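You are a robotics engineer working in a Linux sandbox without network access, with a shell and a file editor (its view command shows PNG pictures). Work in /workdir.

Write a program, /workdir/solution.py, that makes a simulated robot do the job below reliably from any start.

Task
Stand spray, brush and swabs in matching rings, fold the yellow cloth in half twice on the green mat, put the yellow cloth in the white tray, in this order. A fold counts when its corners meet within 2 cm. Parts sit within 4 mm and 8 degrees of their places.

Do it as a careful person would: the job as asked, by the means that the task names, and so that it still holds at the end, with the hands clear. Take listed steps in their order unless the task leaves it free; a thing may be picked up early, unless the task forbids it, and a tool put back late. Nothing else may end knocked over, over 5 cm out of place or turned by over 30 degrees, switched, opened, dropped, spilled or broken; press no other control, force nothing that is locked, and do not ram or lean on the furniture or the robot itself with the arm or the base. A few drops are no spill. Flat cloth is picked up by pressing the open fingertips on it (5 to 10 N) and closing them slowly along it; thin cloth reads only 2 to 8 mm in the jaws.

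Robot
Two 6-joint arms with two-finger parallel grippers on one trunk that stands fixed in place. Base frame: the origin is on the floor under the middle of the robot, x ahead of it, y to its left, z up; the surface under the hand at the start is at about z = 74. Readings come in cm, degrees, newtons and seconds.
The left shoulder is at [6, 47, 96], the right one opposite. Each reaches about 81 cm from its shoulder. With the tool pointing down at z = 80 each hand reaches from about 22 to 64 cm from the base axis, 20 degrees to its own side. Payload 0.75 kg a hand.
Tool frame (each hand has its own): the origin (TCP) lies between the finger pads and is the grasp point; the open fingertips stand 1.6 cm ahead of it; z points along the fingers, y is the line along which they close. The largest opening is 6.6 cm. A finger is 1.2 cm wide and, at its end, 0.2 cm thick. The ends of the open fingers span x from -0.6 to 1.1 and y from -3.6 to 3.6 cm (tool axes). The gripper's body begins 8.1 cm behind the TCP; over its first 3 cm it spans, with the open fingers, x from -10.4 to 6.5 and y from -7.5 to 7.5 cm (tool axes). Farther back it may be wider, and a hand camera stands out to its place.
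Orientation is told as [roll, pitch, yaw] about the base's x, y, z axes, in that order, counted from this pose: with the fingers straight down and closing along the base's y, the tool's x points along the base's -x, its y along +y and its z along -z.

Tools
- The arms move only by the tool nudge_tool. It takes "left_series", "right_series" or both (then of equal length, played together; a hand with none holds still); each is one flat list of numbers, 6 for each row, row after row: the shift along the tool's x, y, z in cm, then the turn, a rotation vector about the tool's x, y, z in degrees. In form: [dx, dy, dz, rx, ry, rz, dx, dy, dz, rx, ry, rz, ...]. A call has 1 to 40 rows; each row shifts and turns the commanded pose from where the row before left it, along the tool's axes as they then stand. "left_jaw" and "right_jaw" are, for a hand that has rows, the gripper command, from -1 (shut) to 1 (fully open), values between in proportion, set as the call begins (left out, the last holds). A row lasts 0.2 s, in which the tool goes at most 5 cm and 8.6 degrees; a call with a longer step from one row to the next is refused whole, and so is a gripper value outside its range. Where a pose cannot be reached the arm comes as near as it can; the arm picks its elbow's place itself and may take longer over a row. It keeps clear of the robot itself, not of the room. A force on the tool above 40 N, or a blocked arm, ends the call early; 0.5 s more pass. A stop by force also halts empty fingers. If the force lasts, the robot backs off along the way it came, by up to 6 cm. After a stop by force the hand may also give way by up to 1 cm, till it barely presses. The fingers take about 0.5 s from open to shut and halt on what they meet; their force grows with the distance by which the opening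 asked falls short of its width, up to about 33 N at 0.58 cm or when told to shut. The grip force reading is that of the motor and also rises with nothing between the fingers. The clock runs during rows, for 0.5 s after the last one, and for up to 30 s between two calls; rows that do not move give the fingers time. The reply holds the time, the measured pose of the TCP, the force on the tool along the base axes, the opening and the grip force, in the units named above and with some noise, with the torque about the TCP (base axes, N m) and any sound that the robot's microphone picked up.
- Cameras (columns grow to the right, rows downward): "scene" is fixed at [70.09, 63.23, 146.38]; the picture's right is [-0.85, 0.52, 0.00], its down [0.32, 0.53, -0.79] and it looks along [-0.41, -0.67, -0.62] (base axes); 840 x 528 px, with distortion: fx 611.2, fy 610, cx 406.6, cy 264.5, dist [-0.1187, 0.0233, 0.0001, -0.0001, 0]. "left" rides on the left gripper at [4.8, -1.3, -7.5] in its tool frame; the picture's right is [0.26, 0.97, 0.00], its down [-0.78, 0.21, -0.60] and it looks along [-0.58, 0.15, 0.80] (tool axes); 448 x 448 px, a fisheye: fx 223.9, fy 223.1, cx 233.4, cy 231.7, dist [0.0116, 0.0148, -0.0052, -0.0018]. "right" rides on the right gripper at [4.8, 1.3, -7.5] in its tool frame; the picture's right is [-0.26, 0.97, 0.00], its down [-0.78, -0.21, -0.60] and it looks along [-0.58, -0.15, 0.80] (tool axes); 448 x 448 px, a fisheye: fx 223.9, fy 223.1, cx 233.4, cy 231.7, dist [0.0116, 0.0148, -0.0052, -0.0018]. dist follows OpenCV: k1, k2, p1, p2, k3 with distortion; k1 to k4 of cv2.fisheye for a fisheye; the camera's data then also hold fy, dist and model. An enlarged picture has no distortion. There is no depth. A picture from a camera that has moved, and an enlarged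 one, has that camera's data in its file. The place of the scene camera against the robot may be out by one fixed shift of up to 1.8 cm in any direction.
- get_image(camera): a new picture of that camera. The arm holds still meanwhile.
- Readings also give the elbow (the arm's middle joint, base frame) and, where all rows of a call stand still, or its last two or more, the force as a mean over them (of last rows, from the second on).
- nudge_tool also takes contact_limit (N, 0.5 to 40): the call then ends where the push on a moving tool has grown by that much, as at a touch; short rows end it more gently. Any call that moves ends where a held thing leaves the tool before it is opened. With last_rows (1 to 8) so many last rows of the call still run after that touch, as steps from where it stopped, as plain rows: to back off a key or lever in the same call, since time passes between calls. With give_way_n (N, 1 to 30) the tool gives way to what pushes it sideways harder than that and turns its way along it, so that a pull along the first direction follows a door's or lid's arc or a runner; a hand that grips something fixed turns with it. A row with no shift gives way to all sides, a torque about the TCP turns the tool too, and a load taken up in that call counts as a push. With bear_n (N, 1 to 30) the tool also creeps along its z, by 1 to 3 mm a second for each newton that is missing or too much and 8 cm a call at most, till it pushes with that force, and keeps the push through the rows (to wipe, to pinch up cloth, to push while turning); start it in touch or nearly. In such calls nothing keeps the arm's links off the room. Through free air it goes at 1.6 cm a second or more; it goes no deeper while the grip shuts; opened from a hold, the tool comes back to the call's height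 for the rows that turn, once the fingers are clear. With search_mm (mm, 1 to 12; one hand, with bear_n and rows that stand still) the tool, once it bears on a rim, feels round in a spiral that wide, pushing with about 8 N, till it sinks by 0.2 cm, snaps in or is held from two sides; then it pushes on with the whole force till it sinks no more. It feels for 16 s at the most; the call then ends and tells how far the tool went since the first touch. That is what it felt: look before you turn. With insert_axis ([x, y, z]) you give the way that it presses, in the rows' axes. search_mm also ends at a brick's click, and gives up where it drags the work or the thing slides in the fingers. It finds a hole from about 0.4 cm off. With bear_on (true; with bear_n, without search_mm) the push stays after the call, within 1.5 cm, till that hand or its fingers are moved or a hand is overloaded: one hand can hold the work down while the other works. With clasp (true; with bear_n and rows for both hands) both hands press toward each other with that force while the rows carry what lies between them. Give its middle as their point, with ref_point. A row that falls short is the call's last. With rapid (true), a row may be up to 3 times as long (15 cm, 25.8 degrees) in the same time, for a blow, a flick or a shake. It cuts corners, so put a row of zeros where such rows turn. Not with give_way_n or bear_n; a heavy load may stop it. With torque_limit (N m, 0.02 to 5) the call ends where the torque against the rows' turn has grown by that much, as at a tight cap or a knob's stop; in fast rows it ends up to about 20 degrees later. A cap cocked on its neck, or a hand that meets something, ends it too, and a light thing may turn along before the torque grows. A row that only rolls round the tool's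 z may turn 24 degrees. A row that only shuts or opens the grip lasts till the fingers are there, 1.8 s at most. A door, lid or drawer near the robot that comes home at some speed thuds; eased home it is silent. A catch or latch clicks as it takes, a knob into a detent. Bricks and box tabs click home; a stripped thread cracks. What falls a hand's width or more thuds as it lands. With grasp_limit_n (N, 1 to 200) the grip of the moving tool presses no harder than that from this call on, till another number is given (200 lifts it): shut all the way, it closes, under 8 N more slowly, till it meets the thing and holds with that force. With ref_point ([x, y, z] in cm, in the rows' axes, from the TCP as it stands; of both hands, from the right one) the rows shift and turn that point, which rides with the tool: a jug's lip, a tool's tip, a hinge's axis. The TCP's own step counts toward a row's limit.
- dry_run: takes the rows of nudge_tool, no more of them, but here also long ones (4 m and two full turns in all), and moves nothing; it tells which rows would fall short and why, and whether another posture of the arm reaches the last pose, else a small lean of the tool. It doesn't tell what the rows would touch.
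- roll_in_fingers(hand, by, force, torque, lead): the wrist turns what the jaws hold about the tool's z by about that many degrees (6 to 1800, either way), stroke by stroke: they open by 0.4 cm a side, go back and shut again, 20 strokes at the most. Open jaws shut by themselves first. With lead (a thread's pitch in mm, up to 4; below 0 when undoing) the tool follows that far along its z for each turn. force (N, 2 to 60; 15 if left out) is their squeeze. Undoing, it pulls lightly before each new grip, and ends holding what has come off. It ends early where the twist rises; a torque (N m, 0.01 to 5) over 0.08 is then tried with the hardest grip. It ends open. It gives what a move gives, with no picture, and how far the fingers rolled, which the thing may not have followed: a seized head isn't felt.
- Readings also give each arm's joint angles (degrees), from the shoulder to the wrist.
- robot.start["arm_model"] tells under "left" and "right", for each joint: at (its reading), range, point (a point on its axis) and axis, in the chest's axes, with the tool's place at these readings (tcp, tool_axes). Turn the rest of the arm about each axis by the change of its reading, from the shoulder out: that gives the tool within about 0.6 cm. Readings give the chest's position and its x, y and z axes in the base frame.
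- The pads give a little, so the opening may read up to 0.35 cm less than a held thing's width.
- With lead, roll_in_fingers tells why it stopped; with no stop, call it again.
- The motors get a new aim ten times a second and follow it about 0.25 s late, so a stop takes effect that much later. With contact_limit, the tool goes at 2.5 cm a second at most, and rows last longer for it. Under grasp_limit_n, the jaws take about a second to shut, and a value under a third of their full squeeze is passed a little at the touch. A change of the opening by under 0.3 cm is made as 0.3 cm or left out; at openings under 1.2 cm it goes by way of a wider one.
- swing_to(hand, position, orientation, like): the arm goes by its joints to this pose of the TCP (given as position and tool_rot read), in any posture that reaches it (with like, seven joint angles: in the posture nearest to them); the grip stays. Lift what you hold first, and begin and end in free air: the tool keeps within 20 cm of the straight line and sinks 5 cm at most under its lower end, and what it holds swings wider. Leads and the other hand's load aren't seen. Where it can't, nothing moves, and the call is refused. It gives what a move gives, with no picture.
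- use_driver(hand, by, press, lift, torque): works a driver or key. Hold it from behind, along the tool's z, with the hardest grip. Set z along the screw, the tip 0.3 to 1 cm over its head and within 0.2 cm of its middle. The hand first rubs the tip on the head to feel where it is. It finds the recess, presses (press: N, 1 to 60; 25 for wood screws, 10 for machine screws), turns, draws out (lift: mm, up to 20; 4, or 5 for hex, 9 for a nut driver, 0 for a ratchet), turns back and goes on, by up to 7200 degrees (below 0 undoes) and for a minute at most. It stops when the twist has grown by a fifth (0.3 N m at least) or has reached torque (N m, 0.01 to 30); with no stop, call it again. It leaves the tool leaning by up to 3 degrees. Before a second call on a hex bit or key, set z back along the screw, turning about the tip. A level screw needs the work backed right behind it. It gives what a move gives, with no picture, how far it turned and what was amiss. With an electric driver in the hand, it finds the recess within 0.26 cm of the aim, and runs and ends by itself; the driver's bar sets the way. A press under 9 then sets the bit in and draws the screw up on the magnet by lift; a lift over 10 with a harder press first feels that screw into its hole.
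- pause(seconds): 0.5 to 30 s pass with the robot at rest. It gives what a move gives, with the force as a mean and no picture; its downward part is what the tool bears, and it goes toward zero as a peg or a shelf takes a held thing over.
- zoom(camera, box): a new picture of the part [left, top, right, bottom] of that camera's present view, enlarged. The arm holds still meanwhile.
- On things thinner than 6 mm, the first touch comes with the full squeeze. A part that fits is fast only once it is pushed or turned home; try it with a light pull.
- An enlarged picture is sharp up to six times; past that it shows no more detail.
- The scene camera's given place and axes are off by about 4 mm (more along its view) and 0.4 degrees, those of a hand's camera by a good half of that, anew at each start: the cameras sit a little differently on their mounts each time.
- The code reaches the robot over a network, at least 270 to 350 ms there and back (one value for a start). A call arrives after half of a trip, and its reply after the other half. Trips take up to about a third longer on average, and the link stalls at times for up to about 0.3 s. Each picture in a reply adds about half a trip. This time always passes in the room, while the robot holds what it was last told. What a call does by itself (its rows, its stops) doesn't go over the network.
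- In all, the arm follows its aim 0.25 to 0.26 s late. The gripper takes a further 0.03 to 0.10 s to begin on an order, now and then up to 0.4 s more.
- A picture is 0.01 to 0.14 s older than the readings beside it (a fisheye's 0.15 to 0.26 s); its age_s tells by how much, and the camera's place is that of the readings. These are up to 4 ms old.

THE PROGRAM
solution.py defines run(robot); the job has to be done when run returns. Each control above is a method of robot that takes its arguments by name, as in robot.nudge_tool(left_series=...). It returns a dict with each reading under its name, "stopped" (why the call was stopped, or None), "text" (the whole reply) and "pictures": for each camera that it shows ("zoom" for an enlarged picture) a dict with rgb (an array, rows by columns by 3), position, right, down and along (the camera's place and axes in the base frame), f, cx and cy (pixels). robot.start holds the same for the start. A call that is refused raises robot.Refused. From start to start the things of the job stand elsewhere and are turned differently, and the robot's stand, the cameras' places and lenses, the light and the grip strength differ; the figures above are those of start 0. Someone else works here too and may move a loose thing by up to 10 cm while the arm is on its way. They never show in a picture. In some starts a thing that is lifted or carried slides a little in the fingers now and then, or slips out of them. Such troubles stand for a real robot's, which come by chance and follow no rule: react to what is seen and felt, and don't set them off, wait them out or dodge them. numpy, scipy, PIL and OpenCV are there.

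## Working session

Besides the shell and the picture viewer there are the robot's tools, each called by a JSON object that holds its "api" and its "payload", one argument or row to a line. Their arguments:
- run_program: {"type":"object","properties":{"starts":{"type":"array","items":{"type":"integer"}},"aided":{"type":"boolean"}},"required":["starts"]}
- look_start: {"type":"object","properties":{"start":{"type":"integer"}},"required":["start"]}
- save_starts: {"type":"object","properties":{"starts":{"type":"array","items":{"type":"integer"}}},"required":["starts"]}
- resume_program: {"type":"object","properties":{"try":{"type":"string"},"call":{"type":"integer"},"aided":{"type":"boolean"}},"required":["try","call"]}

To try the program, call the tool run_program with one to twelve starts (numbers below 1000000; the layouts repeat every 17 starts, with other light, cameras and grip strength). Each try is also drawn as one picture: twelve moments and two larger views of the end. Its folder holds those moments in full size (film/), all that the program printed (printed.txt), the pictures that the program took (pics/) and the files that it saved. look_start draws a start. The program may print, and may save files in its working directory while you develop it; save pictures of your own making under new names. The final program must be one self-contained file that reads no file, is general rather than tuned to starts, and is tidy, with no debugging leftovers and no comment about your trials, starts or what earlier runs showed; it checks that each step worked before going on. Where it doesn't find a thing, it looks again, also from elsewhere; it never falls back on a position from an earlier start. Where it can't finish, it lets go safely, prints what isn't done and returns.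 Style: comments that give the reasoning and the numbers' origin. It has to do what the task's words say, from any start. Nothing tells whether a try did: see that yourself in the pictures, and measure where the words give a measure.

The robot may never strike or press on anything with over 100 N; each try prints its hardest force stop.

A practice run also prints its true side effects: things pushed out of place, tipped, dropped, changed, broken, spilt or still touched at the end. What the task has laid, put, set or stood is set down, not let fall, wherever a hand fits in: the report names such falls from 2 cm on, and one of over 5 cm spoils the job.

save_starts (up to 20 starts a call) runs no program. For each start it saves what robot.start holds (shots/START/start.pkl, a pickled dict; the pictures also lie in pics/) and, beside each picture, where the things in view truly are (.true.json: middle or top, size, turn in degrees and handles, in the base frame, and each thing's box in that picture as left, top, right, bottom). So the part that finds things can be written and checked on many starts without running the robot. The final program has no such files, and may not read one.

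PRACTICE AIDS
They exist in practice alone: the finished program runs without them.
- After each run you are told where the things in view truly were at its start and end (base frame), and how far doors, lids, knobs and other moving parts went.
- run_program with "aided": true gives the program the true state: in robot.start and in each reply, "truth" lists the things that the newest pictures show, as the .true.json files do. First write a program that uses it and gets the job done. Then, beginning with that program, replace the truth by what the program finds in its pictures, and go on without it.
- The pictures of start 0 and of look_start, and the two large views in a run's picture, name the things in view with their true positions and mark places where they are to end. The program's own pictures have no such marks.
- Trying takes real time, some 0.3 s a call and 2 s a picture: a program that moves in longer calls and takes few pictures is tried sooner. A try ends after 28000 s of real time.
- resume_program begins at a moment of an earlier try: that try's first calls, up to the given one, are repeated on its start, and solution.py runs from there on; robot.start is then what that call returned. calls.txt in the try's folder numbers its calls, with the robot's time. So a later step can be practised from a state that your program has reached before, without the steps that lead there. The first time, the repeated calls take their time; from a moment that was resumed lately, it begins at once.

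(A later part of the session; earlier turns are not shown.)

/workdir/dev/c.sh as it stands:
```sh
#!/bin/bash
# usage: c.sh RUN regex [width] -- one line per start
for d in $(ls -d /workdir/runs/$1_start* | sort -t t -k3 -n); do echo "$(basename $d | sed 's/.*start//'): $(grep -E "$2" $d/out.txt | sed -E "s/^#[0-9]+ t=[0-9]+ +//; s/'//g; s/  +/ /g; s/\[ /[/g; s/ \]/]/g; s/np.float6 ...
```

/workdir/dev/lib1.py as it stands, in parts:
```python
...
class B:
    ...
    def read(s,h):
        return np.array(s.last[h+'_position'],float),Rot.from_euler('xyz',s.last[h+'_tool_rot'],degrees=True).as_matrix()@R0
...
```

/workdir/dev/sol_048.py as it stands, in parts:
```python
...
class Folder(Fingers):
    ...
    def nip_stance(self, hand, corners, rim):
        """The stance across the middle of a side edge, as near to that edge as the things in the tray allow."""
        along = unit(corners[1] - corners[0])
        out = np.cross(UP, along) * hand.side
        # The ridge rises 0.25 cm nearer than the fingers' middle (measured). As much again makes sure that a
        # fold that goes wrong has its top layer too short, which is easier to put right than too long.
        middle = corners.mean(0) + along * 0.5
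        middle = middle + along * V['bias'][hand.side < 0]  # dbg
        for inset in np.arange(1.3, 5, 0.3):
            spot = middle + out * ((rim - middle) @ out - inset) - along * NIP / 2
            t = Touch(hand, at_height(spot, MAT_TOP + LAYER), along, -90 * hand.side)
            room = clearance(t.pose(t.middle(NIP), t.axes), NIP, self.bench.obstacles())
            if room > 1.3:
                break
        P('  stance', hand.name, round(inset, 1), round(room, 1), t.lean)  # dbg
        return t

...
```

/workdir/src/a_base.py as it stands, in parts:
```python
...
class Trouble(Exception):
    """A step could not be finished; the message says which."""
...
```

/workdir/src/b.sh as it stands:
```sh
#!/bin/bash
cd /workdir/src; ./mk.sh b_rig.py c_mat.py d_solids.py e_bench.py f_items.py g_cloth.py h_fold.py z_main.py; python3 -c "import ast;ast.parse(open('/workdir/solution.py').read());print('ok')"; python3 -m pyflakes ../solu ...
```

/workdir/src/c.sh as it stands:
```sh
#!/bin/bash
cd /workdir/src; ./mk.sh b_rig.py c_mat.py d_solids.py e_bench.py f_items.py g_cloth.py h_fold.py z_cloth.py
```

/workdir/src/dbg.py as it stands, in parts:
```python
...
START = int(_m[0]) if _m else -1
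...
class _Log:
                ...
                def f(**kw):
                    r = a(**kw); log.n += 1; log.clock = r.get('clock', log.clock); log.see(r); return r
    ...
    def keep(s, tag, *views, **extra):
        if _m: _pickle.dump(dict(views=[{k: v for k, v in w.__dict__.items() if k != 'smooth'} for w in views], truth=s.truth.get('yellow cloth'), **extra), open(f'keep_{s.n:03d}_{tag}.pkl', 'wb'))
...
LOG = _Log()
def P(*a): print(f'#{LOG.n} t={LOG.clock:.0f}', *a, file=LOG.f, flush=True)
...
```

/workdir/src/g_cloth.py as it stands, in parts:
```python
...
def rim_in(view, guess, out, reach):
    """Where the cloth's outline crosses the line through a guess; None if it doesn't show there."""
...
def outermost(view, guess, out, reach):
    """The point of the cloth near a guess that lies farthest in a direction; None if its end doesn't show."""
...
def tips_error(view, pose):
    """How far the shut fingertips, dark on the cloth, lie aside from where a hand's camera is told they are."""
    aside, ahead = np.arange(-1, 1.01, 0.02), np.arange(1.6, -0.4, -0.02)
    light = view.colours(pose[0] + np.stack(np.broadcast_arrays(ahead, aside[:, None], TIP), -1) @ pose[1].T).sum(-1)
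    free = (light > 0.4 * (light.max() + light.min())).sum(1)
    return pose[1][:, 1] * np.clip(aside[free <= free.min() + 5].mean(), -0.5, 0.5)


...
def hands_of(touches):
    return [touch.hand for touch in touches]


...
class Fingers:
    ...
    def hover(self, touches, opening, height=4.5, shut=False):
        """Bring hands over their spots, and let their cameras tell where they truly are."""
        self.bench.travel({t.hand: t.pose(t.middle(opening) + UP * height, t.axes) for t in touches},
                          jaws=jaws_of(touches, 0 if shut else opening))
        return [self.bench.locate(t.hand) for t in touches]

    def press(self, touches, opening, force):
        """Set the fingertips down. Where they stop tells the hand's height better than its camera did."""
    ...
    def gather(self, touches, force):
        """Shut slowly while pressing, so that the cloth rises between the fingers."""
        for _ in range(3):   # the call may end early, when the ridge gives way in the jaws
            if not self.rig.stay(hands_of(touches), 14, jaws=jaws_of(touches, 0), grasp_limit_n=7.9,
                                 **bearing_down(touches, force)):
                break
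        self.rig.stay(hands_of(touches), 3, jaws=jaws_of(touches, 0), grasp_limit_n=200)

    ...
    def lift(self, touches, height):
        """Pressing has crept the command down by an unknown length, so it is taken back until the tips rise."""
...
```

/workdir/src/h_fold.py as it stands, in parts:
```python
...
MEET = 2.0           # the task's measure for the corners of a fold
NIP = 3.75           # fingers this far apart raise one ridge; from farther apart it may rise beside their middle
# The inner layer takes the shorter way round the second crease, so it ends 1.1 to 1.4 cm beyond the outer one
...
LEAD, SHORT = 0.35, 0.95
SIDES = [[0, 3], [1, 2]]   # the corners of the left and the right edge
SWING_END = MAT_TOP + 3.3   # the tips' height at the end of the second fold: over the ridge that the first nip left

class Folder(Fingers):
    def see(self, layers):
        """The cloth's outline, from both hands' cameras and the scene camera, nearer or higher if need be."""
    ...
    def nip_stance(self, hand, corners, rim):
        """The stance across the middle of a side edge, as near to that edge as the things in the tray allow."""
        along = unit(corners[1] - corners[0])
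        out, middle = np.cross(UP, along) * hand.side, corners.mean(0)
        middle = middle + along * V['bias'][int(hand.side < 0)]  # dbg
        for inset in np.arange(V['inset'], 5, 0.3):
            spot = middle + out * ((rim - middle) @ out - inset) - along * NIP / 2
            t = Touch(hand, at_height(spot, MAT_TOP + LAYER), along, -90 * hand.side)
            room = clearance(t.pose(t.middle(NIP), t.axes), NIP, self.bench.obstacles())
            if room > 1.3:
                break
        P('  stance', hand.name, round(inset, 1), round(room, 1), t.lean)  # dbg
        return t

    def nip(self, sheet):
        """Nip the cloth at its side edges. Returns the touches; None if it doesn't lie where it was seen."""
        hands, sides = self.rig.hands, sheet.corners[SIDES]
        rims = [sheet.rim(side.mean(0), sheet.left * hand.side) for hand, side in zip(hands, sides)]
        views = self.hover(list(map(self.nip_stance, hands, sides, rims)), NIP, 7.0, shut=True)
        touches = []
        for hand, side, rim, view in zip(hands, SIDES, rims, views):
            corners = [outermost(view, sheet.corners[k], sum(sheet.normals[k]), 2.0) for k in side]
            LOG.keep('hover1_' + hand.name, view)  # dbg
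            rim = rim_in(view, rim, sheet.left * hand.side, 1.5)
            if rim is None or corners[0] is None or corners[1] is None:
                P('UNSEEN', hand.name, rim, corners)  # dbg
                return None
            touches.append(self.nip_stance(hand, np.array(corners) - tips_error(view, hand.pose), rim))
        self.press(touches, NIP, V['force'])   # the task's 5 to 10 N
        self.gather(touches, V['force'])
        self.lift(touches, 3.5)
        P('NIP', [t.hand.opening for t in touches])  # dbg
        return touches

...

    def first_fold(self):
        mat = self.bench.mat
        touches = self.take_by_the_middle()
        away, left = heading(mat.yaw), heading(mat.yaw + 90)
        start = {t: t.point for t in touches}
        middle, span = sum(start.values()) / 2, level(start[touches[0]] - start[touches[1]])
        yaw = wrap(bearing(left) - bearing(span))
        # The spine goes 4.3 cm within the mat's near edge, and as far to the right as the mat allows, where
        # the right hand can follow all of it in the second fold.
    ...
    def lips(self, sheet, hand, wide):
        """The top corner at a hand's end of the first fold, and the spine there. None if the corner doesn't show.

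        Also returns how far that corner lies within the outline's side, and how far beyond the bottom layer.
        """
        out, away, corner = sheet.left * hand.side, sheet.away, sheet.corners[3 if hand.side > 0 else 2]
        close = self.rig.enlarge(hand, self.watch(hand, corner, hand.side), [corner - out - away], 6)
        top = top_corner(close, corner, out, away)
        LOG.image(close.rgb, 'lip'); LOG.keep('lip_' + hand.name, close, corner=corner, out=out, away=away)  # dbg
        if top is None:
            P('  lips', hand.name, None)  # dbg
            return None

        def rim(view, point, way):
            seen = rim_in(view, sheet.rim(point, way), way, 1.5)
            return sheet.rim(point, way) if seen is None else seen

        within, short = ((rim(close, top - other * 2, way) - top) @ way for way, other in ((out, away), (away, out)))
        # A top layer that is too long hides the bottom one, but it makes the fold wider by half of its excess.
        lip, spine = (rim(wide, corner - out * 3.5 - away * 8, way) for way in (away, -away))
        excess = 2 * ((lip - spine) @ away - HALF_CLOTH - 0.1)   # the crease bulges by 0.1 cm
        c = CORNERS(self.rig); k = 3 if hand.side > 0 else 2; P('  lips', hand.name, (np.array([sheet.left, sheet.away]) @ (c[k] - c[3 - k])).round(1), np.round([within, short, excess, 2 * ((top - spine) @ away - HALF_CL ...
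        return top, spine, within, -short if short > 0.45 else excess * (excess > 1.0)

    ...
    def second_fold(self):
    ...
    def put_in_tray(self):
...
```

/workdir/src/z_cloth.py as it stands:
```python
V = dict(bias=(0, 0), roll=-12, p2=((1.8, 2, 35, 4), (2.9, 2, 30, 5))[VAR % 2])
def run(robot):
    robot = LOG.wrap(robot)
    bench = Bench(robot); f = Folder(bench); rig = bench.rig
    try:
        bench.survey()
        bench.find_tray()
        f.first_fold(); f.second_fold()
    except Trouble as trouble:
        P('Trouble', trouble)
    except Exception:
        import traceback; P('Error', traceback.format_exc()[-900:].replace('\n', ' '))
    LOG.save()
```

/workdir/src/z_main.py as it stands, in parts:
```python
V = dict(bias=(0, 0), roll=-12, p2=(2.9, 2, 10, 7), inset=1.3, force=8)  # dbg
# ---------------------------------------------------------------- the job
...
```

```bash
cd /workdir/src; python3 - <<'E'
p='h_fold.py'; s=open(p).read()
a=s.index("    def nip(self, sheet):"); b=s.index("    def first_fold(self):")
s=s[:a]+'''    def nip(self, sheet, hands):
        """Nip the cloth at the side edges of some hands. Returns the touches that hold it."""
        sides = [[0, 3] if hand.side > 0 else [1, 2] for hand in hands]
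        rims = [sheet.rim(sheet.corners[side].mean(0), sheet.left * hand.side) for hand, side in zip(hands, sides)]
        views = self.hover(list(map(self.nip_stance, hands, sheet.corners[sides, :], rims)), NIP, 7.0, shut=True)
        touches = []
        for hand, side, rim, view in zip(hands, sides, rims, views):
            corners = [outermost(view, sheet.corners[k], sum(sheet.normals[k]), 2.0) for k in side]
            LOG.keep('hover1_' + hand.name, view)  # dbg
            rim = rim_in(view, rim, sheet.left * hand.side, 1.5)
            if rim is None or corners[0] is None or corners[1] is None:   # the cloth isn't where it was seen
                P('UNSEEN', hand.name, rim, corners)  # dbg
                return []
            touches.append(self.nip_stance(hand, np.array(corners) - tips_error(view, hand.pose), rim))
        self.press(touches, NIP, 8)   # the task's 5 to 10 N
        self.gather(touches, 8)
        self.lift(touches, 1.5)
        for t in touches: P('NIP', t.hand.name, NIP, round(V['bias'][int(t.hand.side < 0)] + t.miss, 2), t.hand.opening)  # dbg
        return [t for t in touches if t.holds]

    def take_by_the_middle(self):
        """The touches of the left and the right hand. One that has caught the cloth waits while the other tries again."""
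        held = []
        for _ in range(6):
            if not held:
                sheet, _ = self.see(1)
            held += self.nip(sheet, [hand for hand in self.rig.hands if hand not in hands_of(held)])
            V['bias'] = V['bias'] * 0  # dbg
            if len(held) == 2:
                return sorted(held, key=lambda t: -t.hand.side)
        raise Trouble("the cloth could not be picked up by its middle")

'''+s[b:]
s=s.replace("SIDES = [[0, 3], [1, 2]]   # the corners of the left and the right edge\n","")
s=s.replace("NIP = 3.75           # fingers this far apart raise one ridge; from farther apart it may rise beside their middle","NIP = 4.4            # from 3.8 cm apart the fingers may raise no ridge, from 5 cm one beside their middle")
s=s.replace("np.arange(V['inset'], 5, 0.3)","np.arange(1.3, 5, 0.3)")
s=s.replace('''        # A top layer that is too long hides the bottom one, but it makes the fold wider by half of its excess.
''','''        # A top layer that is too long hides the bottom one, but it makes the fold wider by half of its excess.
        # The nip's ridge takes up some 1.3 cm of that excess, and a width within 0.5 cm of right tells nothing.
''').replace("excess * (excess > 1.0)","(excess + 1.3) * (excess > 1.0)")
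open(p,'w').write(s)
p='z_cloth.py'; s=open(p).read()
s=s.replace("V = dict(bias=(0, 0), roll=-12,","V = dict(bias=np.random.default_rng(START).uniform(-0.7, 0.7, 2),").replace("f.second_fold()","f.second_fold(); f.put_in_tray()")
open(p,'w').write(s)
p='z_main.py'; s=open(p).read()
s=s.replace("V = dict(bias=(0, 0), roll=-12, p2=(2.9, 2, 10, 7), inset=1.3, force=8)","V = dict(bias=np.zeros(2), p2=(1.8, 2, 35, 4))")
open(p,'w').write(s)
E
cat c.sh; ./c.sh
```

```text
#!/bin/bash
cd /workdir/src; ./mk.sh b_rig.py c_mat.py d_solids.py e_bench.py f_items.py g_cloth.py h_fold.py z_cloth.py
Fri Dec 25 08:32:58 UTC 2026
```

{"api": "run_program", "payload": {
  "starts": [1275],
  "aided": true
}}

```text
start 1275: the program ran to its end; ended at 224 s after 128 calls; force stops 0; side effects: none; picture: runs/056_start1275/film.png
truly, at the start (base frame, cm): screen spray middle [61.4, -45.0, 79.6], turned 40.0 degrees; dust brush middle [69.0, -16.5, 78.2], turned 88.0 degrees; swab tube middle [67.9, -31.0, 78.0], turned -88.0 degrees; yellow cloth middle [46.0, 7.0, 74.3], its own corners [[27.6, 22.0, 74.3], [31.1, -10.2, 74.3], [63.3, -7.4, 74.3], [59.8, 24.8, 74.3]], 100% lying open; green mat top [47.3, 8.0, 74.2], turned 90.0 degrees; white tray top [39.1, -25.0, 74.4], turned 90.0 degrees; minus contact middle [35.6, -83.1, 75.5], turned -90.0 degrees; bridge contact middle [42.2, -83.1, 75.5], turned -90.0 degrees; contact rest middle [44.8, -85.5, 74.5], turned -90.0 degrees; white tray middle [41.8, -25.0, 75.7], turned -90.0 degrees; lower battery shell middle [44.8, -64.0, 74.6], turned -90.0 degrees; upper battery shell middle [56.3, -64.0, 74.7], turned -90.0 degrees
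truly, at the end (base frame, cm): screen spray middle [61.4, -45.0, 79.6], turned 40.0 degrees; dust brush middle [69.0, -16.5, 78.2], turned 88.0 degrees; swab tube middle [67.9, -31.0, 78.0], turned -88.0 degrees; yellow cloth middle [39.4, -25.6, 74.9], its own corners [[47.2, -18.1, 74.5], [47.4, -18.3, 75.0], [47.5, -18.0, 74.9], [46.8, -18.0, 74.6]], 26% lying open; green mat top [47.3, 8.0, 74.2], turned 90.0 degrees; white tray top [39.1, -25.0, 74.4], turned 90.0 degrees; white tray middle [41.8, -25.0, 75.7], turned -90.0 degrees; port board middle [48.8, 58.8, 75.6], turned -90.0 degrees; battery cell middle [50.8, -43.0, 75.5], turned -90.0 degrees; battery cell middle [54.8, -43.0, 75.5], turned 90.0 degrees; battery cell middle [46.8, -43.0, 75.5], turned -90.0 degrees; battery cell middle [42.8, -43.0, 75.5], turned 90.0 degrees; cell rest middle [44.8, -43.0, 74.5], turned -90.0 degrees; battery cell middle [38.8, -43.0, 75.5], turned 90.0 degrees; loudspeaker middle [54.7, 58.8, 75.7], turned -90.0 degrees; battery cell middle [34.8, -43.0, 75.5], turned -90.0 degrees
```

```bash
cd /workdir; grep -E 'NIP|lips|SHEAR|TOP|TRAY|Error|Trouble|text' runs/056_start1275/out.txt | cut -c1-120
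```

```text
#21 t=42 NIP left 4.4 -0.64 0.22
#21 t=42 NIP right 4.4 0.17 0.27
#34 t=68   lips left [-0.9 -0.3] [ 0.7  0.1 -3.4 -3.4]
#38 t=72   lips right [-0.8  0.1] [0.1 0.1 0.4 0.4]
#55 t=98   lips left [-0.  -0.2] [-0.1  0.1  0.   0. ]
#59 t=102   lips right [0.2 0.4] [0.1 0.2 0.6 0.2]
#77 t=130 SHEAR (2.9, 2, 30, 5) [0. 0.] [0. 0.] [0.2 0.4]
#81 t=142 TOP a [-0.1 -2.4 -3. ] b [-0.2  2.7  2.4] z [0.7 0.7] max 3.9 c0 [45.6 22.3 74.3]
#84 t=145 TOP a [ 0.1 -0.7 -1.4] b [-0.5  0.8  0.6] z [0.2 0.4] max 1.9 c0 [45.6 22.3 74.3]
#87 t=148 TOP a [ 0.1 -0.1 -0.7] b [-0.5  0.1 -0.1] z [0.4 0.5] max 1.0 c0 [45.6 22.3 74.3]
#95 t=162 TOP a [ 0.1  0.  -0.6] b [-0.5  0.1 -0.1] z [0.4 0.5] max 0.9 c0 [45.6 22.3 74.3]
#121 t=214 TRAY a [ 0.1  0.1 -0.2] b [-0.4  0.3  0.2] z [0.4 0.5] max 0.8 c0 [ 47.2 -18.1  74.5]
#128 t=222 TOP a [ 0.1  0.1 -0.2] b [-0.4  0.3  0.2] z [0.4 0.5] max 0.8 c0 [ 47.2 -18.1  74.5]
```

{"api": "run_program", "payload": {
  "starts": [1293,1311,1329,1347,1365,1383,1401,1419,1437,1455,1473,1491],
  "aided": true
}}

```text
start 1293: the program ran to its end; ended at 226 s after 141 calls; force stops 0; side effects: none; picture: runs/057_start1293/film.png
truly, at the start (base frame, cm): screen spray middle [67.2, -24.4, 79.6], turned -13.0 degrees; dust brush middle [61.3, -25.4, 78.2], turned -84.0 degrees; swab tube middle [62.6, -31.8, 78.0], turned 173.0 degrees; yellow cloth middle [46.0, 10.0, 74.3], its own corners [[29.6, 26.9, 74.3], [29.3, -5.4, 74.3], [61.6, -6.2, 74.3], [61.8, 26.1, 74.3]], 100% lying open; green mat top [47.3, 8.0, 74.2], turned 90.0 degrees; white tray top [39.1, -25.0, 74.4], turned 90.0 degrees; battery cell middle [38.8, -43.0, 75.5], turned 90.0 degrees; battery cell middle [42.8, -43.0, 75.5], turned 90.0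 degrees; battery cell middle [34.8, -43.0, 75.5], turned -90.0 degrees; white tray middle [41.8, -25.0, 75.7], turned -90.0 degrees; battery cell middle [46.8, -43.0, 75.5], turned -90.0 degrees; cell rest middle [44.8, -43.0, 74.5], turned -90.0 degrees; battery cell middle [50.8, -43.0, 75.5], turned -90.0 degrees; battery cell middle [54.8, -43.0, 75.5], turned 90.0 degrees; lower battery shell middle [44.8, -64.0, 74.6], turned -90.0 degrees; upper battery shell middle [56.3, -64.0, 74.7], turned -90.0 degrees
truly, at the end (base frame, cm): screen spray middle [67.2, -24.4, 79.6], turned -13.0 degrees; dust brush middle [61.3, -25.4, 78.2], turned -84.0 degrees; swab tube middle [62.6, -31.8, 78.0], turned 173.0 degrees; yellow cloth middle [39.7, -25.3, 74.9], its own corners [[47.8, -18.0, 74.5], [47.7, -18.2, 75.4], [47.6, -17.0, 74.8], [47.2, -18.3, 74.7]], 27% lying open; green mat top [47.3, 8.0, 74.2], turned 90.0 degrees; white tray top [39.3, -25.0, 74.4], turned 89.0 degrees; white tray middle [42.0, -25.0, 75.7], turned -91.0 degrees; port board middle [48.8, 58.8, 75.6], turned -90.0 degrees; battery cell middle [50.8, -43.0, 75.5], turned -90.0 degrees; battery cell middle [54.8, -43.0, 75.5], turned 90.0 degrees; battery cell middle [46.8, -43.0, 75.5], turned -90.0 degrees; battery cell middle [42.8, -43.0, 75.5], turned 90.0 degrees; cell rest middle [44.8, -43.0, 74.5], turned -90.0 degrees; loudspeaker middle [54.7, 58.8, 75.7], turned -90.0 degrees; battery cell middle [38.8, -43.0, 75.5], turned 90.0 degrees; phone battery middle [48.7, 65.4, 75.7], turned -90.0 degrees

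start 1311: the program ran to its end; ended at 215 s after 135 calls; force stops 0; side effects: none; picture: runs/057_start1311/film.png
truly, at the start (base frame, cm): screen spray middle [71.4, -23.9, 79.6], turned 0.0 degrees; dust brush middle [58.7, -35.9, 78.2], turned -178.0 degrees; swab tube middle [58.8, -26.3, 78.0], turned -145.0 degrees; yellow cloth middle [50.5, -1.5, 74.3], its own corners [[31.9, 13.1, 74.3], [35.9, -18.9, 74.3], [68.0, -15.5, 74.3], [64.0, 16.5, 74.3]], 100% lying open; green mat top [47.3, -2.0, 74.2], turned 90.0 degrees; white tray top [39.1, -35.0, 74.4], turned 90.0 degrees; white tray middle [41.8, -35.0, 75.7], turned -90.0 degrees; battery cell middle [38.8, -53.0, 75.5], turned 90.0 degrees; battery cell middle [42.8, -53.0, 75.5], turned 90.0 degrees; battery cell middle [34.8, -53.0, 75.5], turned -90.0 degrees; battery cell middle [46.8, -53.0, 75.5], turned -90.0 degrees; cell rest middle [44.8, -53.0, 74.5], turned -90.0 degrees; battery cell middle [50.8, -53.0, 75.5], turned -90.0 degrees; battery cell middle [54.8, -53.0, 75.5], turned 90.0 degrees
truly, at the end (base frame, cm): screen spray middle [71.4, -23.9, 79.6], turned 0.0 degrees; dust brush middle [58.7, -35.9, 78.2], turned -178.0 degrees; swab tube middle [58.8, -26.3, 78.0], turned -145.0 degrees; yellow cloth middle [37.8, -34.9, 74.9], its own corners [[46.2, -28.4, 74.5], [46.1, -27.9, 74.9], [45.9, -26.9, 74.7], [45.9, -28.5, 74.7]], 27% lying open; green mat top [47.3, -2.0, 74.2], turned 90.0 degrees; white tray top [39.1, -35.0, 74.4], turned 90.0 degrees; white tray middle [41.8, -35.0, 75.7], turned -90.0 degrees; port board middle [48.8, 48.8, 75.6], turned -90.0 degrees; battery cell middle [50.8, -53.0, 75.5], turned -90.0 degrees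; battery cell middle [54.8, -53.0, 75.5], turned 90.0 degrees; battery cell middle [46.8, -53.0, 75.5], turned -90.0 degrees; battery cell middle [42.8, -53.0, 75.5], turned 90.0 degrees; cell rest middle [44.8, -53.0, 74.5], turned -90.0 degrees; battery cell middle [38.8, -53.0, 75.5], turned 90.0 degrees; loudspeaker middle [54.7, 48.8, 75.7], turned -90.0 degrees; battery cell middle [34.8, -53.0, 75.5], turned -90.0 degrees

start 1329: the program ran to its end; ended at 241 s after 133 calls; force stops 0; side effects: none; picture: runs/057_start1329/film.png
truly, at the start (base frame, cm): screen spray middle [63.0, -22.0, 79.6], turned 85.0 degrees; dust brush middle [58.3, -20.8, 78.2], turned 3.0 degrees; swab tube middle [67.3, -28.1, 78.0], turned 127.0 degrees; yellow cloth middle [45.0, 7.6, 74.3], its own corners [[26.8, 22.7, 74.3], [30.0, -9.4, 74.3], [62.2, -6.9, 74.3], [58.9, 25.3, 74.3]], 100% lying open; green mat top [47.3, 8.0, 74.2], turned 90.0 degrees; white tray top [39.1, -25.0, 74.4], turned 90.0 degrees; white tray middle [41.8, -25.0, 75.7], turned -90.0 degrees; battery cell middle [34.8, -43.0, 75.5], turned -90.0 degrees; battery cell middle [38.8, -43.0, 75.5], turned 90.0 degrees; battery cell middle [42.8, -43.0, 75.5], turned 90.0 degrees; battery cell middle [46.8, -43.0, 75.5], turned -90.0 degrees; cell rest middle [44.8, -43.0, 74.5], turned -90.0 degrees; battery cell middle [50.8, -43.0, 75.5], turned -90.0 degrees; battery cell middle [54.8, -43.0, 75.5], turned 90.0 degrees
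truly, at the end (base frame, cm): screen spray middle [63.0, -22.0, 79.6], turned 85.0 degrees; dust brush middle [58.3, -20.8, 78.2], turned 3.0 degrees; swab tube middle [67.3, -28.1, 78.0], turned 127.0 degrees; yellow cloth middle [38.8, -25.3, 74.8], its own corners [[45.2, -17.2, 74.5], [46.1, -17.6, 75.0], [47.8, -17.8, 74.6], [45.4, -16.9, 74.7]], 28% lying open; green mat top [47.3, 8.0, 74.2], turned 90.0 degrees; white tray top [39.1, -25.0, 74.4], turned 90.0 degrees; white tray middle [41.8, -25.0, 75.7], turned -90.0 degrees; port board middle [48.8, 58.8, 75.6], turned -90.0 degrees; battery cell middle [50.8, -43.0, 75.5], turned -90.0 degrees; battery cell middle [54.8, -43.0, 75.5], turned 90.0 degrees; battery cell middle [46.8, -43.0, 75.5], turned -90.0 degrees; battery cell middle [42.8, -43.0, 75.5], turned 90.0 degrees; cell rest middle [44.8, -43.0, 74.5], turned -90.0 degrees; battery cell middle [38.8, -43.0, 75.5], turned 90.0 degrees; loudspeaker middle [54.7, 58.8, 75.7], turned -90.0 degrees; battery cell middle [34.8, -43.0, 75.5], turned -90.0 degrees

start 1347: the program ran to its end; ended at 260 s after 161 calls; force stops 0; side effects: none; picture: runs/057_start1347/film.png
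truly, at the start (base frame, cm): screen spray middle [63.7, -40.5, 79.6], turned -136.0 degrees; dust brush middle [59.7, -25.6, 78.2], turned -145.0 degrees; swab tube middle [68.8, -22.5, 78.0], turned -136.0 degrees; yellow cloth middle [47.5, 6.2, 74.3], its own corners [[29.7, 21.9, 74.3], [32.0, -10.4, 74.3], [64.2, -8.8, 74.3], [62.0, 23.4, 74.3]], 100% lying open; green mat top [47.3, 3.0, 74.2], turned 90.0 degrees; white tray top [39.1, -30.0, 74.4], turned 90.0 degrees; white tray middle [41.8, -30.0, 75.7], turned -90.0 degrees; battery cell middle [42.8, -48.0, 75.5], turned 90.0 degrees; battery cell middle [38.8, -48.0, 75.5], turned 90.0 degrees; battery cell middle [46.8, -48.0, 75.5], turned -90.0 degrees; battery cell middle [34.8, -48.0, 75.5], turned -90.0 degrees; cell rest middle [44.8, -48.0, 74.5], turned -90.0 degrees; battery cell middle [50.8, -48.0, 75.5], turned -90.0 degrees; battery cell middle [54.8, -48.0, 75.5], turned 90.0 degrees; lower battery shell middle [44.8, -69.0, 74.6], turned -90.0 degrees
truly, at the end (base frame, cm): screen spray middle [63.7, -40.5, 79.6], turned -136.0 degrees; dust brush middle [59.7, -25.6, 78.2], turned -145.0 degrees; swab tube middle [68.8, -22.5, 78.0], turned -136.0 degrees; yellow cloth middle [38.5, -30.1, 74.9], its own corners [[46.2, -22.7, 74.5], [46.8, -23.5, 75.0], [46.9, -22.4, 74.9], [46.3, -22.7, 74.7]], 27% lying open; green mat top [47.3, 3.0, 74.2], turned 90.0 degrees; white tray top [39.1, -30.0, 74.4], turned 90.0 degrees; white tray middle [41.8, -30.0, 75.7], turned -90.0 degrees; port board middle [48.8, 53.8, 75.6], turned -90.0 degrees; battery cell middle [50.8, -48.0, 75.5], turned -90.0 degrees; battery cell middle [54.8, -48.0, 75.5], turned 90.0 degrees; battery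 cell middle [46.8, -48.0, 75.5], turned -90.0 degrees; battery cell middle [42.8, -48.0, 75.5], turned 90.0 degrees; cell rest middle [44.8, -48.0, 74.5], turned -90.0 degrees; battery cell middle [38.8, -48.0, 75.5], turned 90.0 degrees; loudspeaker middle [54.7, 53.8, 75.7], turned -90.0 degrees; battery cell middle [34.8, -48.0, 75.5], turned -90.0 degrees

start 1365: the program ran to its end; ended at 261 s after 160 calls; force stops 0; side effects: none; picture: runs/057_start1365/film.png
truly, at the start (base frame, cm): screen spray middle [72.9, -24.1, 79.6], turned 88.0 degrees; dust brush middle [60.4, -28.3, 78.2], turned -36.0 degrees; swab tube middle [61.7, -41.7, 78.0], turned 133.0 degrees; yellow cloth middle [48.7, -3.0, 74.3], its own corners [[29.2, 10.5, 74.3], [35.2, -21.3, 74.3], [67.0, -16.0, 74.3], [61.1, 15.8, 74.3]], 100% lying open; green mat top [47.3, -2.0, 74.2], turned 90.0 degrees; white tray top [39.1, -35.0, 74.4], turned 90.0 degrees; white tray middle [41.8, -35.0, 75.7], turned -90.0 degrees; battery cell middle [38.8, -53.0, 75.5], turned 90.0 degrees; battery cell middle [34.8, -53.0, 75.5], turned -90.0 degrees; battery cell middle [42.8, -53.0, 75.5], turned 90.0 degrees; battery cell middle [46.8, -53.0, 75.5], turned -90.0 degrees; cell rest middle [44.8, -53.0, 74.5], turned -90.0 degrees; battery cell middle [50.8, -53.0, 75.5], turned -90.0 degrees; battery cell middle [54.8, -53.0, 75.5], turned 90.0 degrees
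truly, at the end (base frame, cm): screen spray middle [72.9, -24.1, 79.6], turned 88.0 degrees; dust brush middle [60.4, -28.3, 78.2], turned -36.0 degrees; swab tube middle [61.7, -41.7, 78.0], turned 133.0 degrees; yellow cloth middle [38.4, -35.6, 74.9], its own corners [[45.1, -27.6, 74.5], [46.0, -28.3, 75.0], [46.5, -27.6, 74.7], [45.3, -27.4, 74.7]], 27% lying open; green mat top [47.3, -2.0, 74.2], turned 90.0 degrees; white tray top [39.1, -35.0, 74.4], turned 90.0 degrees; white tray middle [41.8, -35.0, 75.7], turned -90.0 degrees; port board middle [48.8, 48.8, 75.6], turned -90.0 degrees; battery cell middle [50.8, -53.0, 75.5], turned -90.0 degrees; battery cell middle [54.8, -53.0, 75.5], turned 90.0 degrees; battery cell middle [46.8, -53.0, 75.5], turned -90.0 degrees; battery cell middle [42.8, -53.0, 75.5], turned 90.0 degrees; cell rest middle [44.8, -53.0, 74.5], turned -90.0 degrees; battery cell middle [38.8, -53.0, 75.5], turned 90.0 degrees; loudspeaker middle [54.7, 48.8, 75.7], turned -90.0 degrees; phone battery middle [48.7, 55.4, 75.7], turned -90.0 degrees

start 1383: the program ran to its end; ended at 214 s after 128 calls; force stops 0; side effects: none; picture: runs/057_start1383/film.png
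truly, at the start (base frame, cm): screen spray middle [61.7, -24.2, 79.6], turned 8.0 degrees; dust brush middle [62.6, -29.8, 78.2], turned 40.0 degrees; swab tube middle [70.8, -25.1, 78.0], turned -26.0 degrees; yellow cloth middle [49.1, 4.6, 74.3], its own corners [[30.7, 19.5, 74.3], [34.2, -12.6, 74.3], [66.4, -9.7, 74.3], [62.9, 22.4, 74.3]], 100% lying open; green mat top [47.3, 8.0, 74.2], turned 90.0 degrees; white tray top [39.1, -25.0, 74.4], turned 90.0 degrees; white tray middle [41.8, -25.0, 75.7], turned -90.0 degrees; battery cell middle [38.8, -43.0, 75.5], turned 90.0 degrees; battery cell middle [34.8, -43.0, 75.5], turned -90.0 degrees; battery cell middle [42.8, -43.0, 75.5], turned 90.0 degrees; battery cell middle [46.8, -43.0, 75.5], turned -90.0 degrees; cell rest middle [44.8, -43.0, 74.5], turned -90.0 degrees; battery cell middle [50.8, -43.0, 75.5], turned -90.0 degrees; battery cell middle [54.8, -43.0, 75.5], turned 90.0 degrees; lower battery shell middle [44.8, -64.0, 74.6], turned -90.0 degrees; upper battery shell middle [56.3, -64.0, 74.7], turned -90.0 degrees
truly, at the end (base frame, cm): screen spray middle [61.7, -24.2, 79.6], turned 8.0 degrees; dust brush middle [62.6, -29.8, 78.2], turned 40.0 degrees; swab tube middle [70.8, -25.1, 78.0], turned -26.0 degrees; yellow cloth middle [38.4, -24.5, 74.9], its own corners [[46.0, -17.0, 74.5], [45.9, -17.5, 75.0], [47.8, -18.0, 74.6], [46.0, -16.7, 74.7]], 27% lying open; green mat top [47.3, 8.0, 74.2], turned 90.0 degrees; white tray top [39.1, -25.0, 74.4], turned 90.0 degrees; white tray middle [41.8, -25.0, 75.7], turned -90.0 degrees; port board middle [48.8, 58.8, 75.6], turned -90.0 degrees; battery cell middle [50.8, -43.0, 75.5], turned -90.0 degrees; battery cell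 middle [54.8, -43.0, 75.5], turned 90.0 degrees; battery cell middle [46.8, -43.0, 75.5], turned -90.0 degrees; battery cell middle [42.8, -43.0, 75.5], turned 90.0 degrees; cell rest middle [44.8, -43.0, 74.5], turned -90.0 degrees; battery cell middle [38.8, -43.0, 75.5], turned 90.0 degrees; loudspeaker middle [54.7, 58.8, 75.7], turned -90.0 degrees; phone battery middle [48.7, 65.4, 75.7], turned -90.0 degrees

start 1401: the program ran to its end; ended at 200 s after 118 calls; force stops 0; side effects: none; picture: runs/057_start1401/film.png
truly, at the start (base frame, cm): screen spray middle [67.1, -28.9, 79.6], turned -89.0 degrees; dust brush middle [61.1, -39.8, 78.2], turned 88.0 degrees; swab tube middle [60.5, -25.8, 78.0], turned -92.0 degrees; yellow cloth middle [49.2, 7.8, 74.3], its own corners [[32.6, 24.6, 74.3], [32.7, -7.7, 74.3], [65.0, -8.3, 74.3], [64.9, 24.0, 74.3]], 100% lying open; green mat top [47.3, 8.0, 74.2], turned 90.0 degrees; white tray top [39.1, -25.0, 74.4], turned 90.0 degrees; minus contact middle [35.6, -83.1, 75.5], turned -90.0 degrees; bridge contact middle [42.2, -83.1, 75.5], turned -90.0 degrees; contact rest middle [44.8, -85.5, 74.5], turned -90.0 degrees; lower battery shell middle [44.8, -64.0, 74.6], turned -90.0 degrees; upper battery shell middle [56.3, -64.0, 74.7], turned -90.0 degrees; battery cell middle [34.8, -43.0, 75.5], turned -90.0 degrees; white tray middle [41.8, -25.0, 75.7], turned -90.0 degrees; battery cell middle [38.8, -43.0, 75.5], turned 90.0 degrees
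truly, at the end (base frame, cm): screen spray middle [67.1, -28.9, 79.6], turned -89.0 degrees; dust brush middle [61.1, -39.8, 78.2], turned 88.0 degrees; swab tube middle [60.5, -25.8, 78.0], turned -92.0 degrees; yellow cloth middle [38.4, 14.6, 74.7], its own corners [[45.3, 21.7, 74.3], [46.6, 21.7, 74.6], [48.8, 20.8, 74.4], [46.1, 22.0, 74.4]], 29% lying open; green mat top [47.3, 8.0, 74.2], turned 90.0 degrees; white tray top [39.4, -24.9, 74.4], turned 89.0 degrees; white tray middle [42.1, -24.9, 75.7], turned -91.0 degrees; battery cell middle [34.8, -43.0, 75.5], turned -90.0 degrees; battery cell middle [38.8, -43.0, 75.5], turned 90.0 degrees; battery cell middle [42.8, -43.0, 75.5], turned 90.0 degrees; cell rest middle [44.8, -43.0, 74.5], turned -90.0 degrees; port board middle [48.8, 58.8, 75.6], turned -90.0 degrees; battery cell middle [46.8, -43.0, 75.5], turned -90.0 degrees; loudspeaker middle [54.7, 58.8, 75.7], turned -90.0 degrees; battery cell middle [50.8, -43.0, 75.5], turned -90.0 degrees; vibration motor middle [54.7, 62.8, 75.7], turned -90.0 degrees

start 1419: the program ran to its end; ended at 206 s after 123 calls; force stops 0; side effects: none; picture: runs/057_start1419/film.png
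truly, at the start (base frame, cm): screen spray middle [59.1, -27.2, 79.6], turned 175.0 degrees; dust brush middle [71.4, -20.6, 78.2], turned 16.0 degrees; swab tube middle [63.8, -17.4, 78.0], turned 33.0 degrees; yellow cloth middle [46.0, 5.9, 74.3], its own corners [[28.0, 21.4, 74.3], [30.7, -10.8, 74.3], [62.9, -8.9, 74.3], [60.3, 23.3, 74.3]], 100% lying open; green mat top [47.3, 8.0, 74.2], turned 90.0 degrees; white tray top [39.1, -25.0, 74.4], turned 90.0 degrees; white tray middle [41.8, -25.0, 75.7], turned -90.0 degrees; battery cell middle [34.8, -43.0, 75.5], turned -90.0 degrees; battery cell middle [38.8, -43.0, 75.5], turned 90.0 degrees; battery cell middle [42.8, -43.0, 75.5], turned 90.0 degrees; battery cell middle [46.8, -43.0, 75.5], turned -90.0 degrees; cell rest middle [44.8, -43.0, 74.5], turned -90.0 degrees; battery cell middle [50.8, -43.0, 75.5], turned -90.0 degrees; battery cell middle [54.8, -43.0, 75.5], turned 90.0 degrees; lower battery shell middle [44.8, -64.0, 74.6], turned -90.0 degrees
truly, at the end (base frame, cm): screen spray middle [59.1, -27.2, 79.6], turned 175.0 degrees; dust brush middle [71.4, -20.6, 78.2], turned 16.0 degrees; swab tube middle [63.8, -17.4, 78.0], turned 33.0 degrees; yellow cloth middle [38.5, -24.9, 74.8], its own corners [[46.5, -17.7, 74.5], [47.2, -18.8, 74.9], [47.2, -17.7, 74.8], [46.5, -17.6, 74.7]], 27% lying open; green mat top [47.3, 8.0, 74.2], turned 90.0 degrees; white tray top [39.1, -25.0, 74.4], turned 90.0 degrees; white tray middle [41.8, -25.0, 75.7], turned -90.0 degrees; port board middle [48.8, 58.8, 75.6], turned -90.0 degrees; battery cell middle [50.8, -43.0, 75.5], turned -90.0 degrees; battery cell middle [54.8, -43.0, 75.5], turned 90.0 degrees; battery cell middle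 [46.8, -43.0, 75.5], turned -90.0 degrees; battery cell middle [42.8, -43.0, 75.5], turned 90.0 degrees; cell rest middle [44.8, -43.0, 74.5], turned -90.0 degrees; battery cell middle [38.8, -43.0, 75.5], turned 90.0 degrees; loudspeaker middle [54.7, 58.8, 75.7], turned -90.0 degrees; phone battery middle [48.7, 65.4, 75.7], turned -90.0 degrees

start 1437: the program ran to its end; ended at 263 s after 164 calls; force stops 0; side effects: none; picture: runs/057_start1437/film.png
truly, at the start (base frame, cm): screen spray middle [60.0, -22.8, 79.6], turned 149.0 degrees; dust brush middle [60.8, -35.2, 78.2], turned -93.0 degrees; swab tube middle [68.4, -33.7, 78.0], turned -13.0 degrees; yellow cloth middle [45.0, 10.9, 74.3], its own corners [[26.7, 25.9, 74.3], [30.1, -6.2, 74.3], [62.2, -3.5, 74.3], [58.8, 28.6, 74.3]], 100% lying open; green mat top [47.3, 8.0, 74.2], turned 90.0 degrees; white tray top [39.1, -25.0, 74.4], turned 90.0 degrees; white tray middle [41.8, -25.0, 75.7], turned -90.0 degrees; battery cell middle [38.8, -43.0, 75.5], turned 90.0 degrees; battery cell middle [34.8, -43.0, 75.5], turned -90.0 degrees; battery cell middle [42.8, -43.0, 75.5], turned 90.0 degrees; battery cell middle [46.8, -43.0, 75.5], turned -90.0 degrees; cell rest middle [44.8, -43.0, 74.5], turned -90.0 degrees; battery cell middle [50.8, -43.0, 75.5], turned -90.0 degrees; battery cell middle [54.8, -43.0, 75.5], turned 90.0 degrees; lower battery shell middle [44.8, -64.0, 74.6], turned -90.0 degrees; upper battery shell middle [56.3, -64.0, 74.7], turned -90.0 degrees
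truly, at the end (base frame, cm): screen spray middle [60.0, -22.8, 79.6], turned 149.0 degrees; dust brush middle [60.8, -35.2, 78.2], turned -93.0 degrees; swab tube middle [68.4, -33.7, 78.0], turned -13.0 degrees; yellow cloth middle [39.6, -25.5, 74.8], its own corners [[46.9, -17.8, 74.5], [47.9, -18.7, 75.0], [48.2, -18.0, 74.8], [47.3, -17.9, 74.6]], 27% lying open; green mat top [47.3, 8.0, 74.2], turned 90.0 degrees; white tray top [39.1, -25.0, 74.4], turned 90.0 degrees; white tray middle [41.8, -25.0, 75.7], turned -90.0 degrees; port board middle [48.8, 58.8, 75.6], turned -90.0 degrees; battery cell middle [50.8, -43.0, 75.5], turned -90.0 degrees; battery cell middle [54.8, -43.0, 75.5], turned 90.0 degrees; battery cell middle [46.8, -43.0, 75.5], turned -90.0 degrees; battery cell middle [42.8, -43.0, 75.5], turned 90.0 degrees; cell rest middle [44.8, -43.0, 74.5], turned -90.0 degrees; loudspeaker middle [54.7, 58.8, 75.7], turned -90.0 degrees; battery cell middle [38.8, -43.0, 75.5], turned 90.0 degrees; phone battery middle [48.7, 65.4, 75.7], turned -90.0 degrees

start 1455: the program ran to its end; ended at 193 s after 123 calls; force stops 0; side effects: none; picture: runs/057_start1455/film.png
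truly, at the start (base frame, cm): screen spray middle [68.1, -14.7, 79.6], turned 152.0 degrees; dust brush middle [72.3, -28.3, 78.2], turned -13.0 degrees; swab tube middle [62.2, -30.9, 78.0], turned -96.0 degrees; yellow cloth middle [45.4, 7.4, 74.3], its own corners [[27.6, 23.0, 74.3], [29.9, -9.2, 74.3], [62.2, -7.6, 74.3], [59.8, 24.7, 74.3]], 100% lying open; green mat top [47.3, 8.0, 74.2], turned 90.0 degrees; white tray top [39.1, -25.0, 74.4], turned 90.0 degrees; battery cell middle [42.8, -43.0, 75.5], turned 90.0 degrees; battery cell middle [38.8, -43.0, 75.5], turned 90.0 degrees; battery cell middle [46.8, -43.0, 75.5], turned -90.0 degrees; battery cell middle [34.8, -43.0, 75.5], turned -90.0 degrees; cell rest middle [44.8, -43.0, 74.5], turned -90.0 degrees; battery cell middle [50.8, -43.0, 75.5], turned -90.0 degrees; white tray middle [41.8, -25.0, 75.7], turned -90.0 degrees; battery cell middle [54.8, -43.0, 75.5], turned 90.0 degrees; lower battery shell middle [44.8, -64.0, 74.6], turned -90.0 degrees; upper battery shell middle [56.3, -64.0, 74.7], turned -90.0 degrees
truly, at the end (base frame, cm): screen spray middle [68.1, -14.7, 79.6], turned 152.0 degrees; dust brush middle [72.3, -28.3, 78.2], turned -13.0 degrees; swab tube middle [62.2, -30.9, 78.0], turned -96.0 degrees; yellow cloth middle [38.9, -24.7, 74.9], its own corners [[46.4, -17.4, 74.5], [46.8, -17.4, 75.0], [46.7, -16.1, 74.9], [46.5, -17.3, 74.7]], 28% lying open; green mat top [47.3, 8.0, 74.2], turned 90.0 degrees; white tray top [39.1, -25.0, 74.4], turned 90.0 degrees; white tray middle [41.8, -25.0, 75.7], turned -90.0 degrees; port board middle [48.8, 58.8, 75.6], turned -90.0 degrees; battery cell middle [50.8, -43.0, 75.5], turned -90.0 degrees; battery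 cell middle [54.8, -43.0, 75.5], turned 90.0 degrees; battery cell middle [46.8, -43.0, 75.5], turned -90.0 degrees; battery cell middle [42.8, -43.0, 75.5], turned 90.0 degrees; cell rest middle [44.8, -43.0, 74.5], turned -90.0 degrees; loudspeaker middle [54.7, 58.8, 75.7], turned -90.0 degrees; battery cell middle [38.8, -43.0, 75.5], turned 90.0 degrees; phone battery middle [48.7, 65.4, 75.7], turned -90.0 degrees

start 1473: the program ran to its end; ended at 351 s after 246 calls; force stops 0; side effects: none; picture: runs/057_start1473/film.png
truly, at the start (base frame, cm): screen spray middle [59.4, -21.9, 79.6], turned -11.0 degrees; dust brush middle [61.1, -36.8, 78.2], turned 155.0 degrees; swab tube middle [58.9, -27.8, 78.0], turned -26.0 degrees; yellow cloth middle [45.3, 7.2, 74.3], its own corners [[26.5, 21.6, 74.3], [31.0, -10.4, 74.3], [63.0, -6.6, 74.3], [58.5, 25.4, 74.3]], 100% lying open; green mat top [47.3, 8.0, 74.2], turned 90.0 degrees; white tray top [39.1, -25.0, 74.4], turned 90.0 degrees; battery cell middle [34.8, -43.0, 75.5], turned -90.0 degrees; battery cell middle [38.8, -43.0, 75.5], turned 90.0 degrees; battery cell middle [42.8, -43.0, 75.5], turned 90.0 degrees; battery cell middle [46.8, -43.0, 75.5], turned -90.0 degrees; white tray middle [41.8, -25.0, 75.7], turned -90.0 degrees; cell rest middle [44.8, -43.0, 74.5], turned -90.0 degrees; battery cell middle [50.8, -43.0, 75.5], turned -90.0 degrees; battery cell middle [54.8, -43.0, 75.5], turned 90.0 degrees; lower battery shell middle [44.8, -64.0, 74.6], turned -90.0 degrees
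truly, at the end (base frame, cm): screen spray middle [59.4, -21.9, 79.6], turned -11.0 degrees; dust brush middle [61.1, -36.8, 78.2], turned 155.0 degrees; swab tube middle [58.9, -27.8, 78.0], turned -26.0 degrees; yellow cloth middle [37.6, 5.1, 74.4], its own corners [[45.4, 21.3, 74.3], [43.4, -11.1, 74.3], [44.9, -11.0, 74.3], [46.1, 21.2, 74.3]], 54% lying open; green mat top [47.3, 8.0, 74.2], turned 90.0 degrees; white tray top [39.1, -25.0, 74.4], turned 90.0 degrees; white tray middle [41.8, -25.0, 75.7], turned -90.0 degrees; battery cell middle [34.8, -43.0, 75.5], turned -90.0 degrees; battery cell middle [38.8, -43.0, 75.5], turned 90.0 degrees; port board middle [48.8, 58.8, 75.6], turned -90.0 degrees; loudspeaker middle [54.7, 58.8, 75.7], turned -90.0 degrees; battery cell middle [42.8, -43.0, 75.5], turned 90.0 degrees; cell rest middle [44.8, -43.0, 74.5], turned -90.0 degrees; battery cell middle [46.8, -43.0, 75.5], turned -90.0 degrees; vibration motor middle [54.7, 62.8, 75.7], turned -90.0 degrees; module rest middle [53.3, 63.0, 74.7], turned -90.0 degrees

start 1491: the program ran to its end; ended at 315 s after 191 calls; force stops 0; side effects: none; picture: runs/057_start1491/film.png
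truly, at the start (base frame, cm): screen spray middle [67.5, -30.7, 79.6], turned 66.0 degrees; dust brush middle [62.2, -31.6, 78.2], turned 88.0 degrees; swab tube middle [62.9, -17.7, 78.0], turned 175.0 degrees; yellow cloth middle [49.0, 7.6, 74.3], its own corners [[30.0, 21.7, 74.3], [34.9, -10.2, 74.3], [66.9, -6.0, 74.3], [62.0, 26.0, 74.3]], 100% lying open; green mat top [47.3, 8.0, 74.2], turned 90.0 degrees; white tray top [39.1, -25.0, 74.4], turned 90.0 degrees; battery cell middle [38.8, -43.0, 75.5], turned 90.0 degrees; battery cell middle [34.8, -43.0, 75.5], turned -90.0 degrees; battery cell middle [42.8, -43.0, 75.5], turned 90.0 degrees; battery cell middle [46.8, -43.0, 75.5], turned -90.0 degrees; cell rest middle [44.8, -43.0, 74.5], turned -90.0 degrees; white tray middle [41.8, -25.0, 75.7], turned -90.0 degrees; battery cell middle [50.8, -43.0, 75.5], turned -90.0 degrees; battery cell middle [54.8, -43.0, 75.5], turned 90.0 degrees; lower battery shell middle [44.8, -64.0, 74.6], turned -90.0 degrees; upper battery shell middle [56.3, -64.0, 74.7], turned -90.0 degrees
truly, at the end (base frame, cm): screen spray middle [67.5, -30.7, 79.6], turned 66.0 degrees; dust brush middle [62.2, -31.6, 78.2], turned 88.0 degrees; swab tube middle [62.9, -17.7, 78.0], turned 175.0 degrees; yellow cloth middle [38.7, -23.8, 74.9], its own corners [[46.8, -17.7, 74.5], [46.3, -16.5, 75.6], [46.1, -15.1, 74.5], [45.9, -15.4, 74.5]], 29% lying open; green mat top [47.3, 8.0, 74.2], turned 90.0 degrees; white tray top [39.1, -25.0, 74.4], turned 90.0 degrees; white tray middle [41.8, -25.0, 75.7], turned -90.0 degrees; port board middle [48.8, 58.8, 75.6], turned -90.0 degrees; battery cell middle [50.8, -43.0, 75.5], turned -90.0 degrees; battery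 cell middle [54.8, -43.0, 75.5], turned 90.0 degrees; battery cell middle [46.8, -43.0, 75.5], turned -90.0 degrees; battery cell middle [42.8, -43.0, 75.5], turned 90.0 degrees; cell rest middle [44.8, -43.0, 74.5], turned -90.0 degrees; battery cell middle [38.8, -43.0, 75.5], turned 90.0 degrees; loudspeaker middle [54.7, 58.8, 75.7], turned -90.0 degrees; phone battery middle [48.7, 65.4, 75.7], turned -90.0 degrees
```

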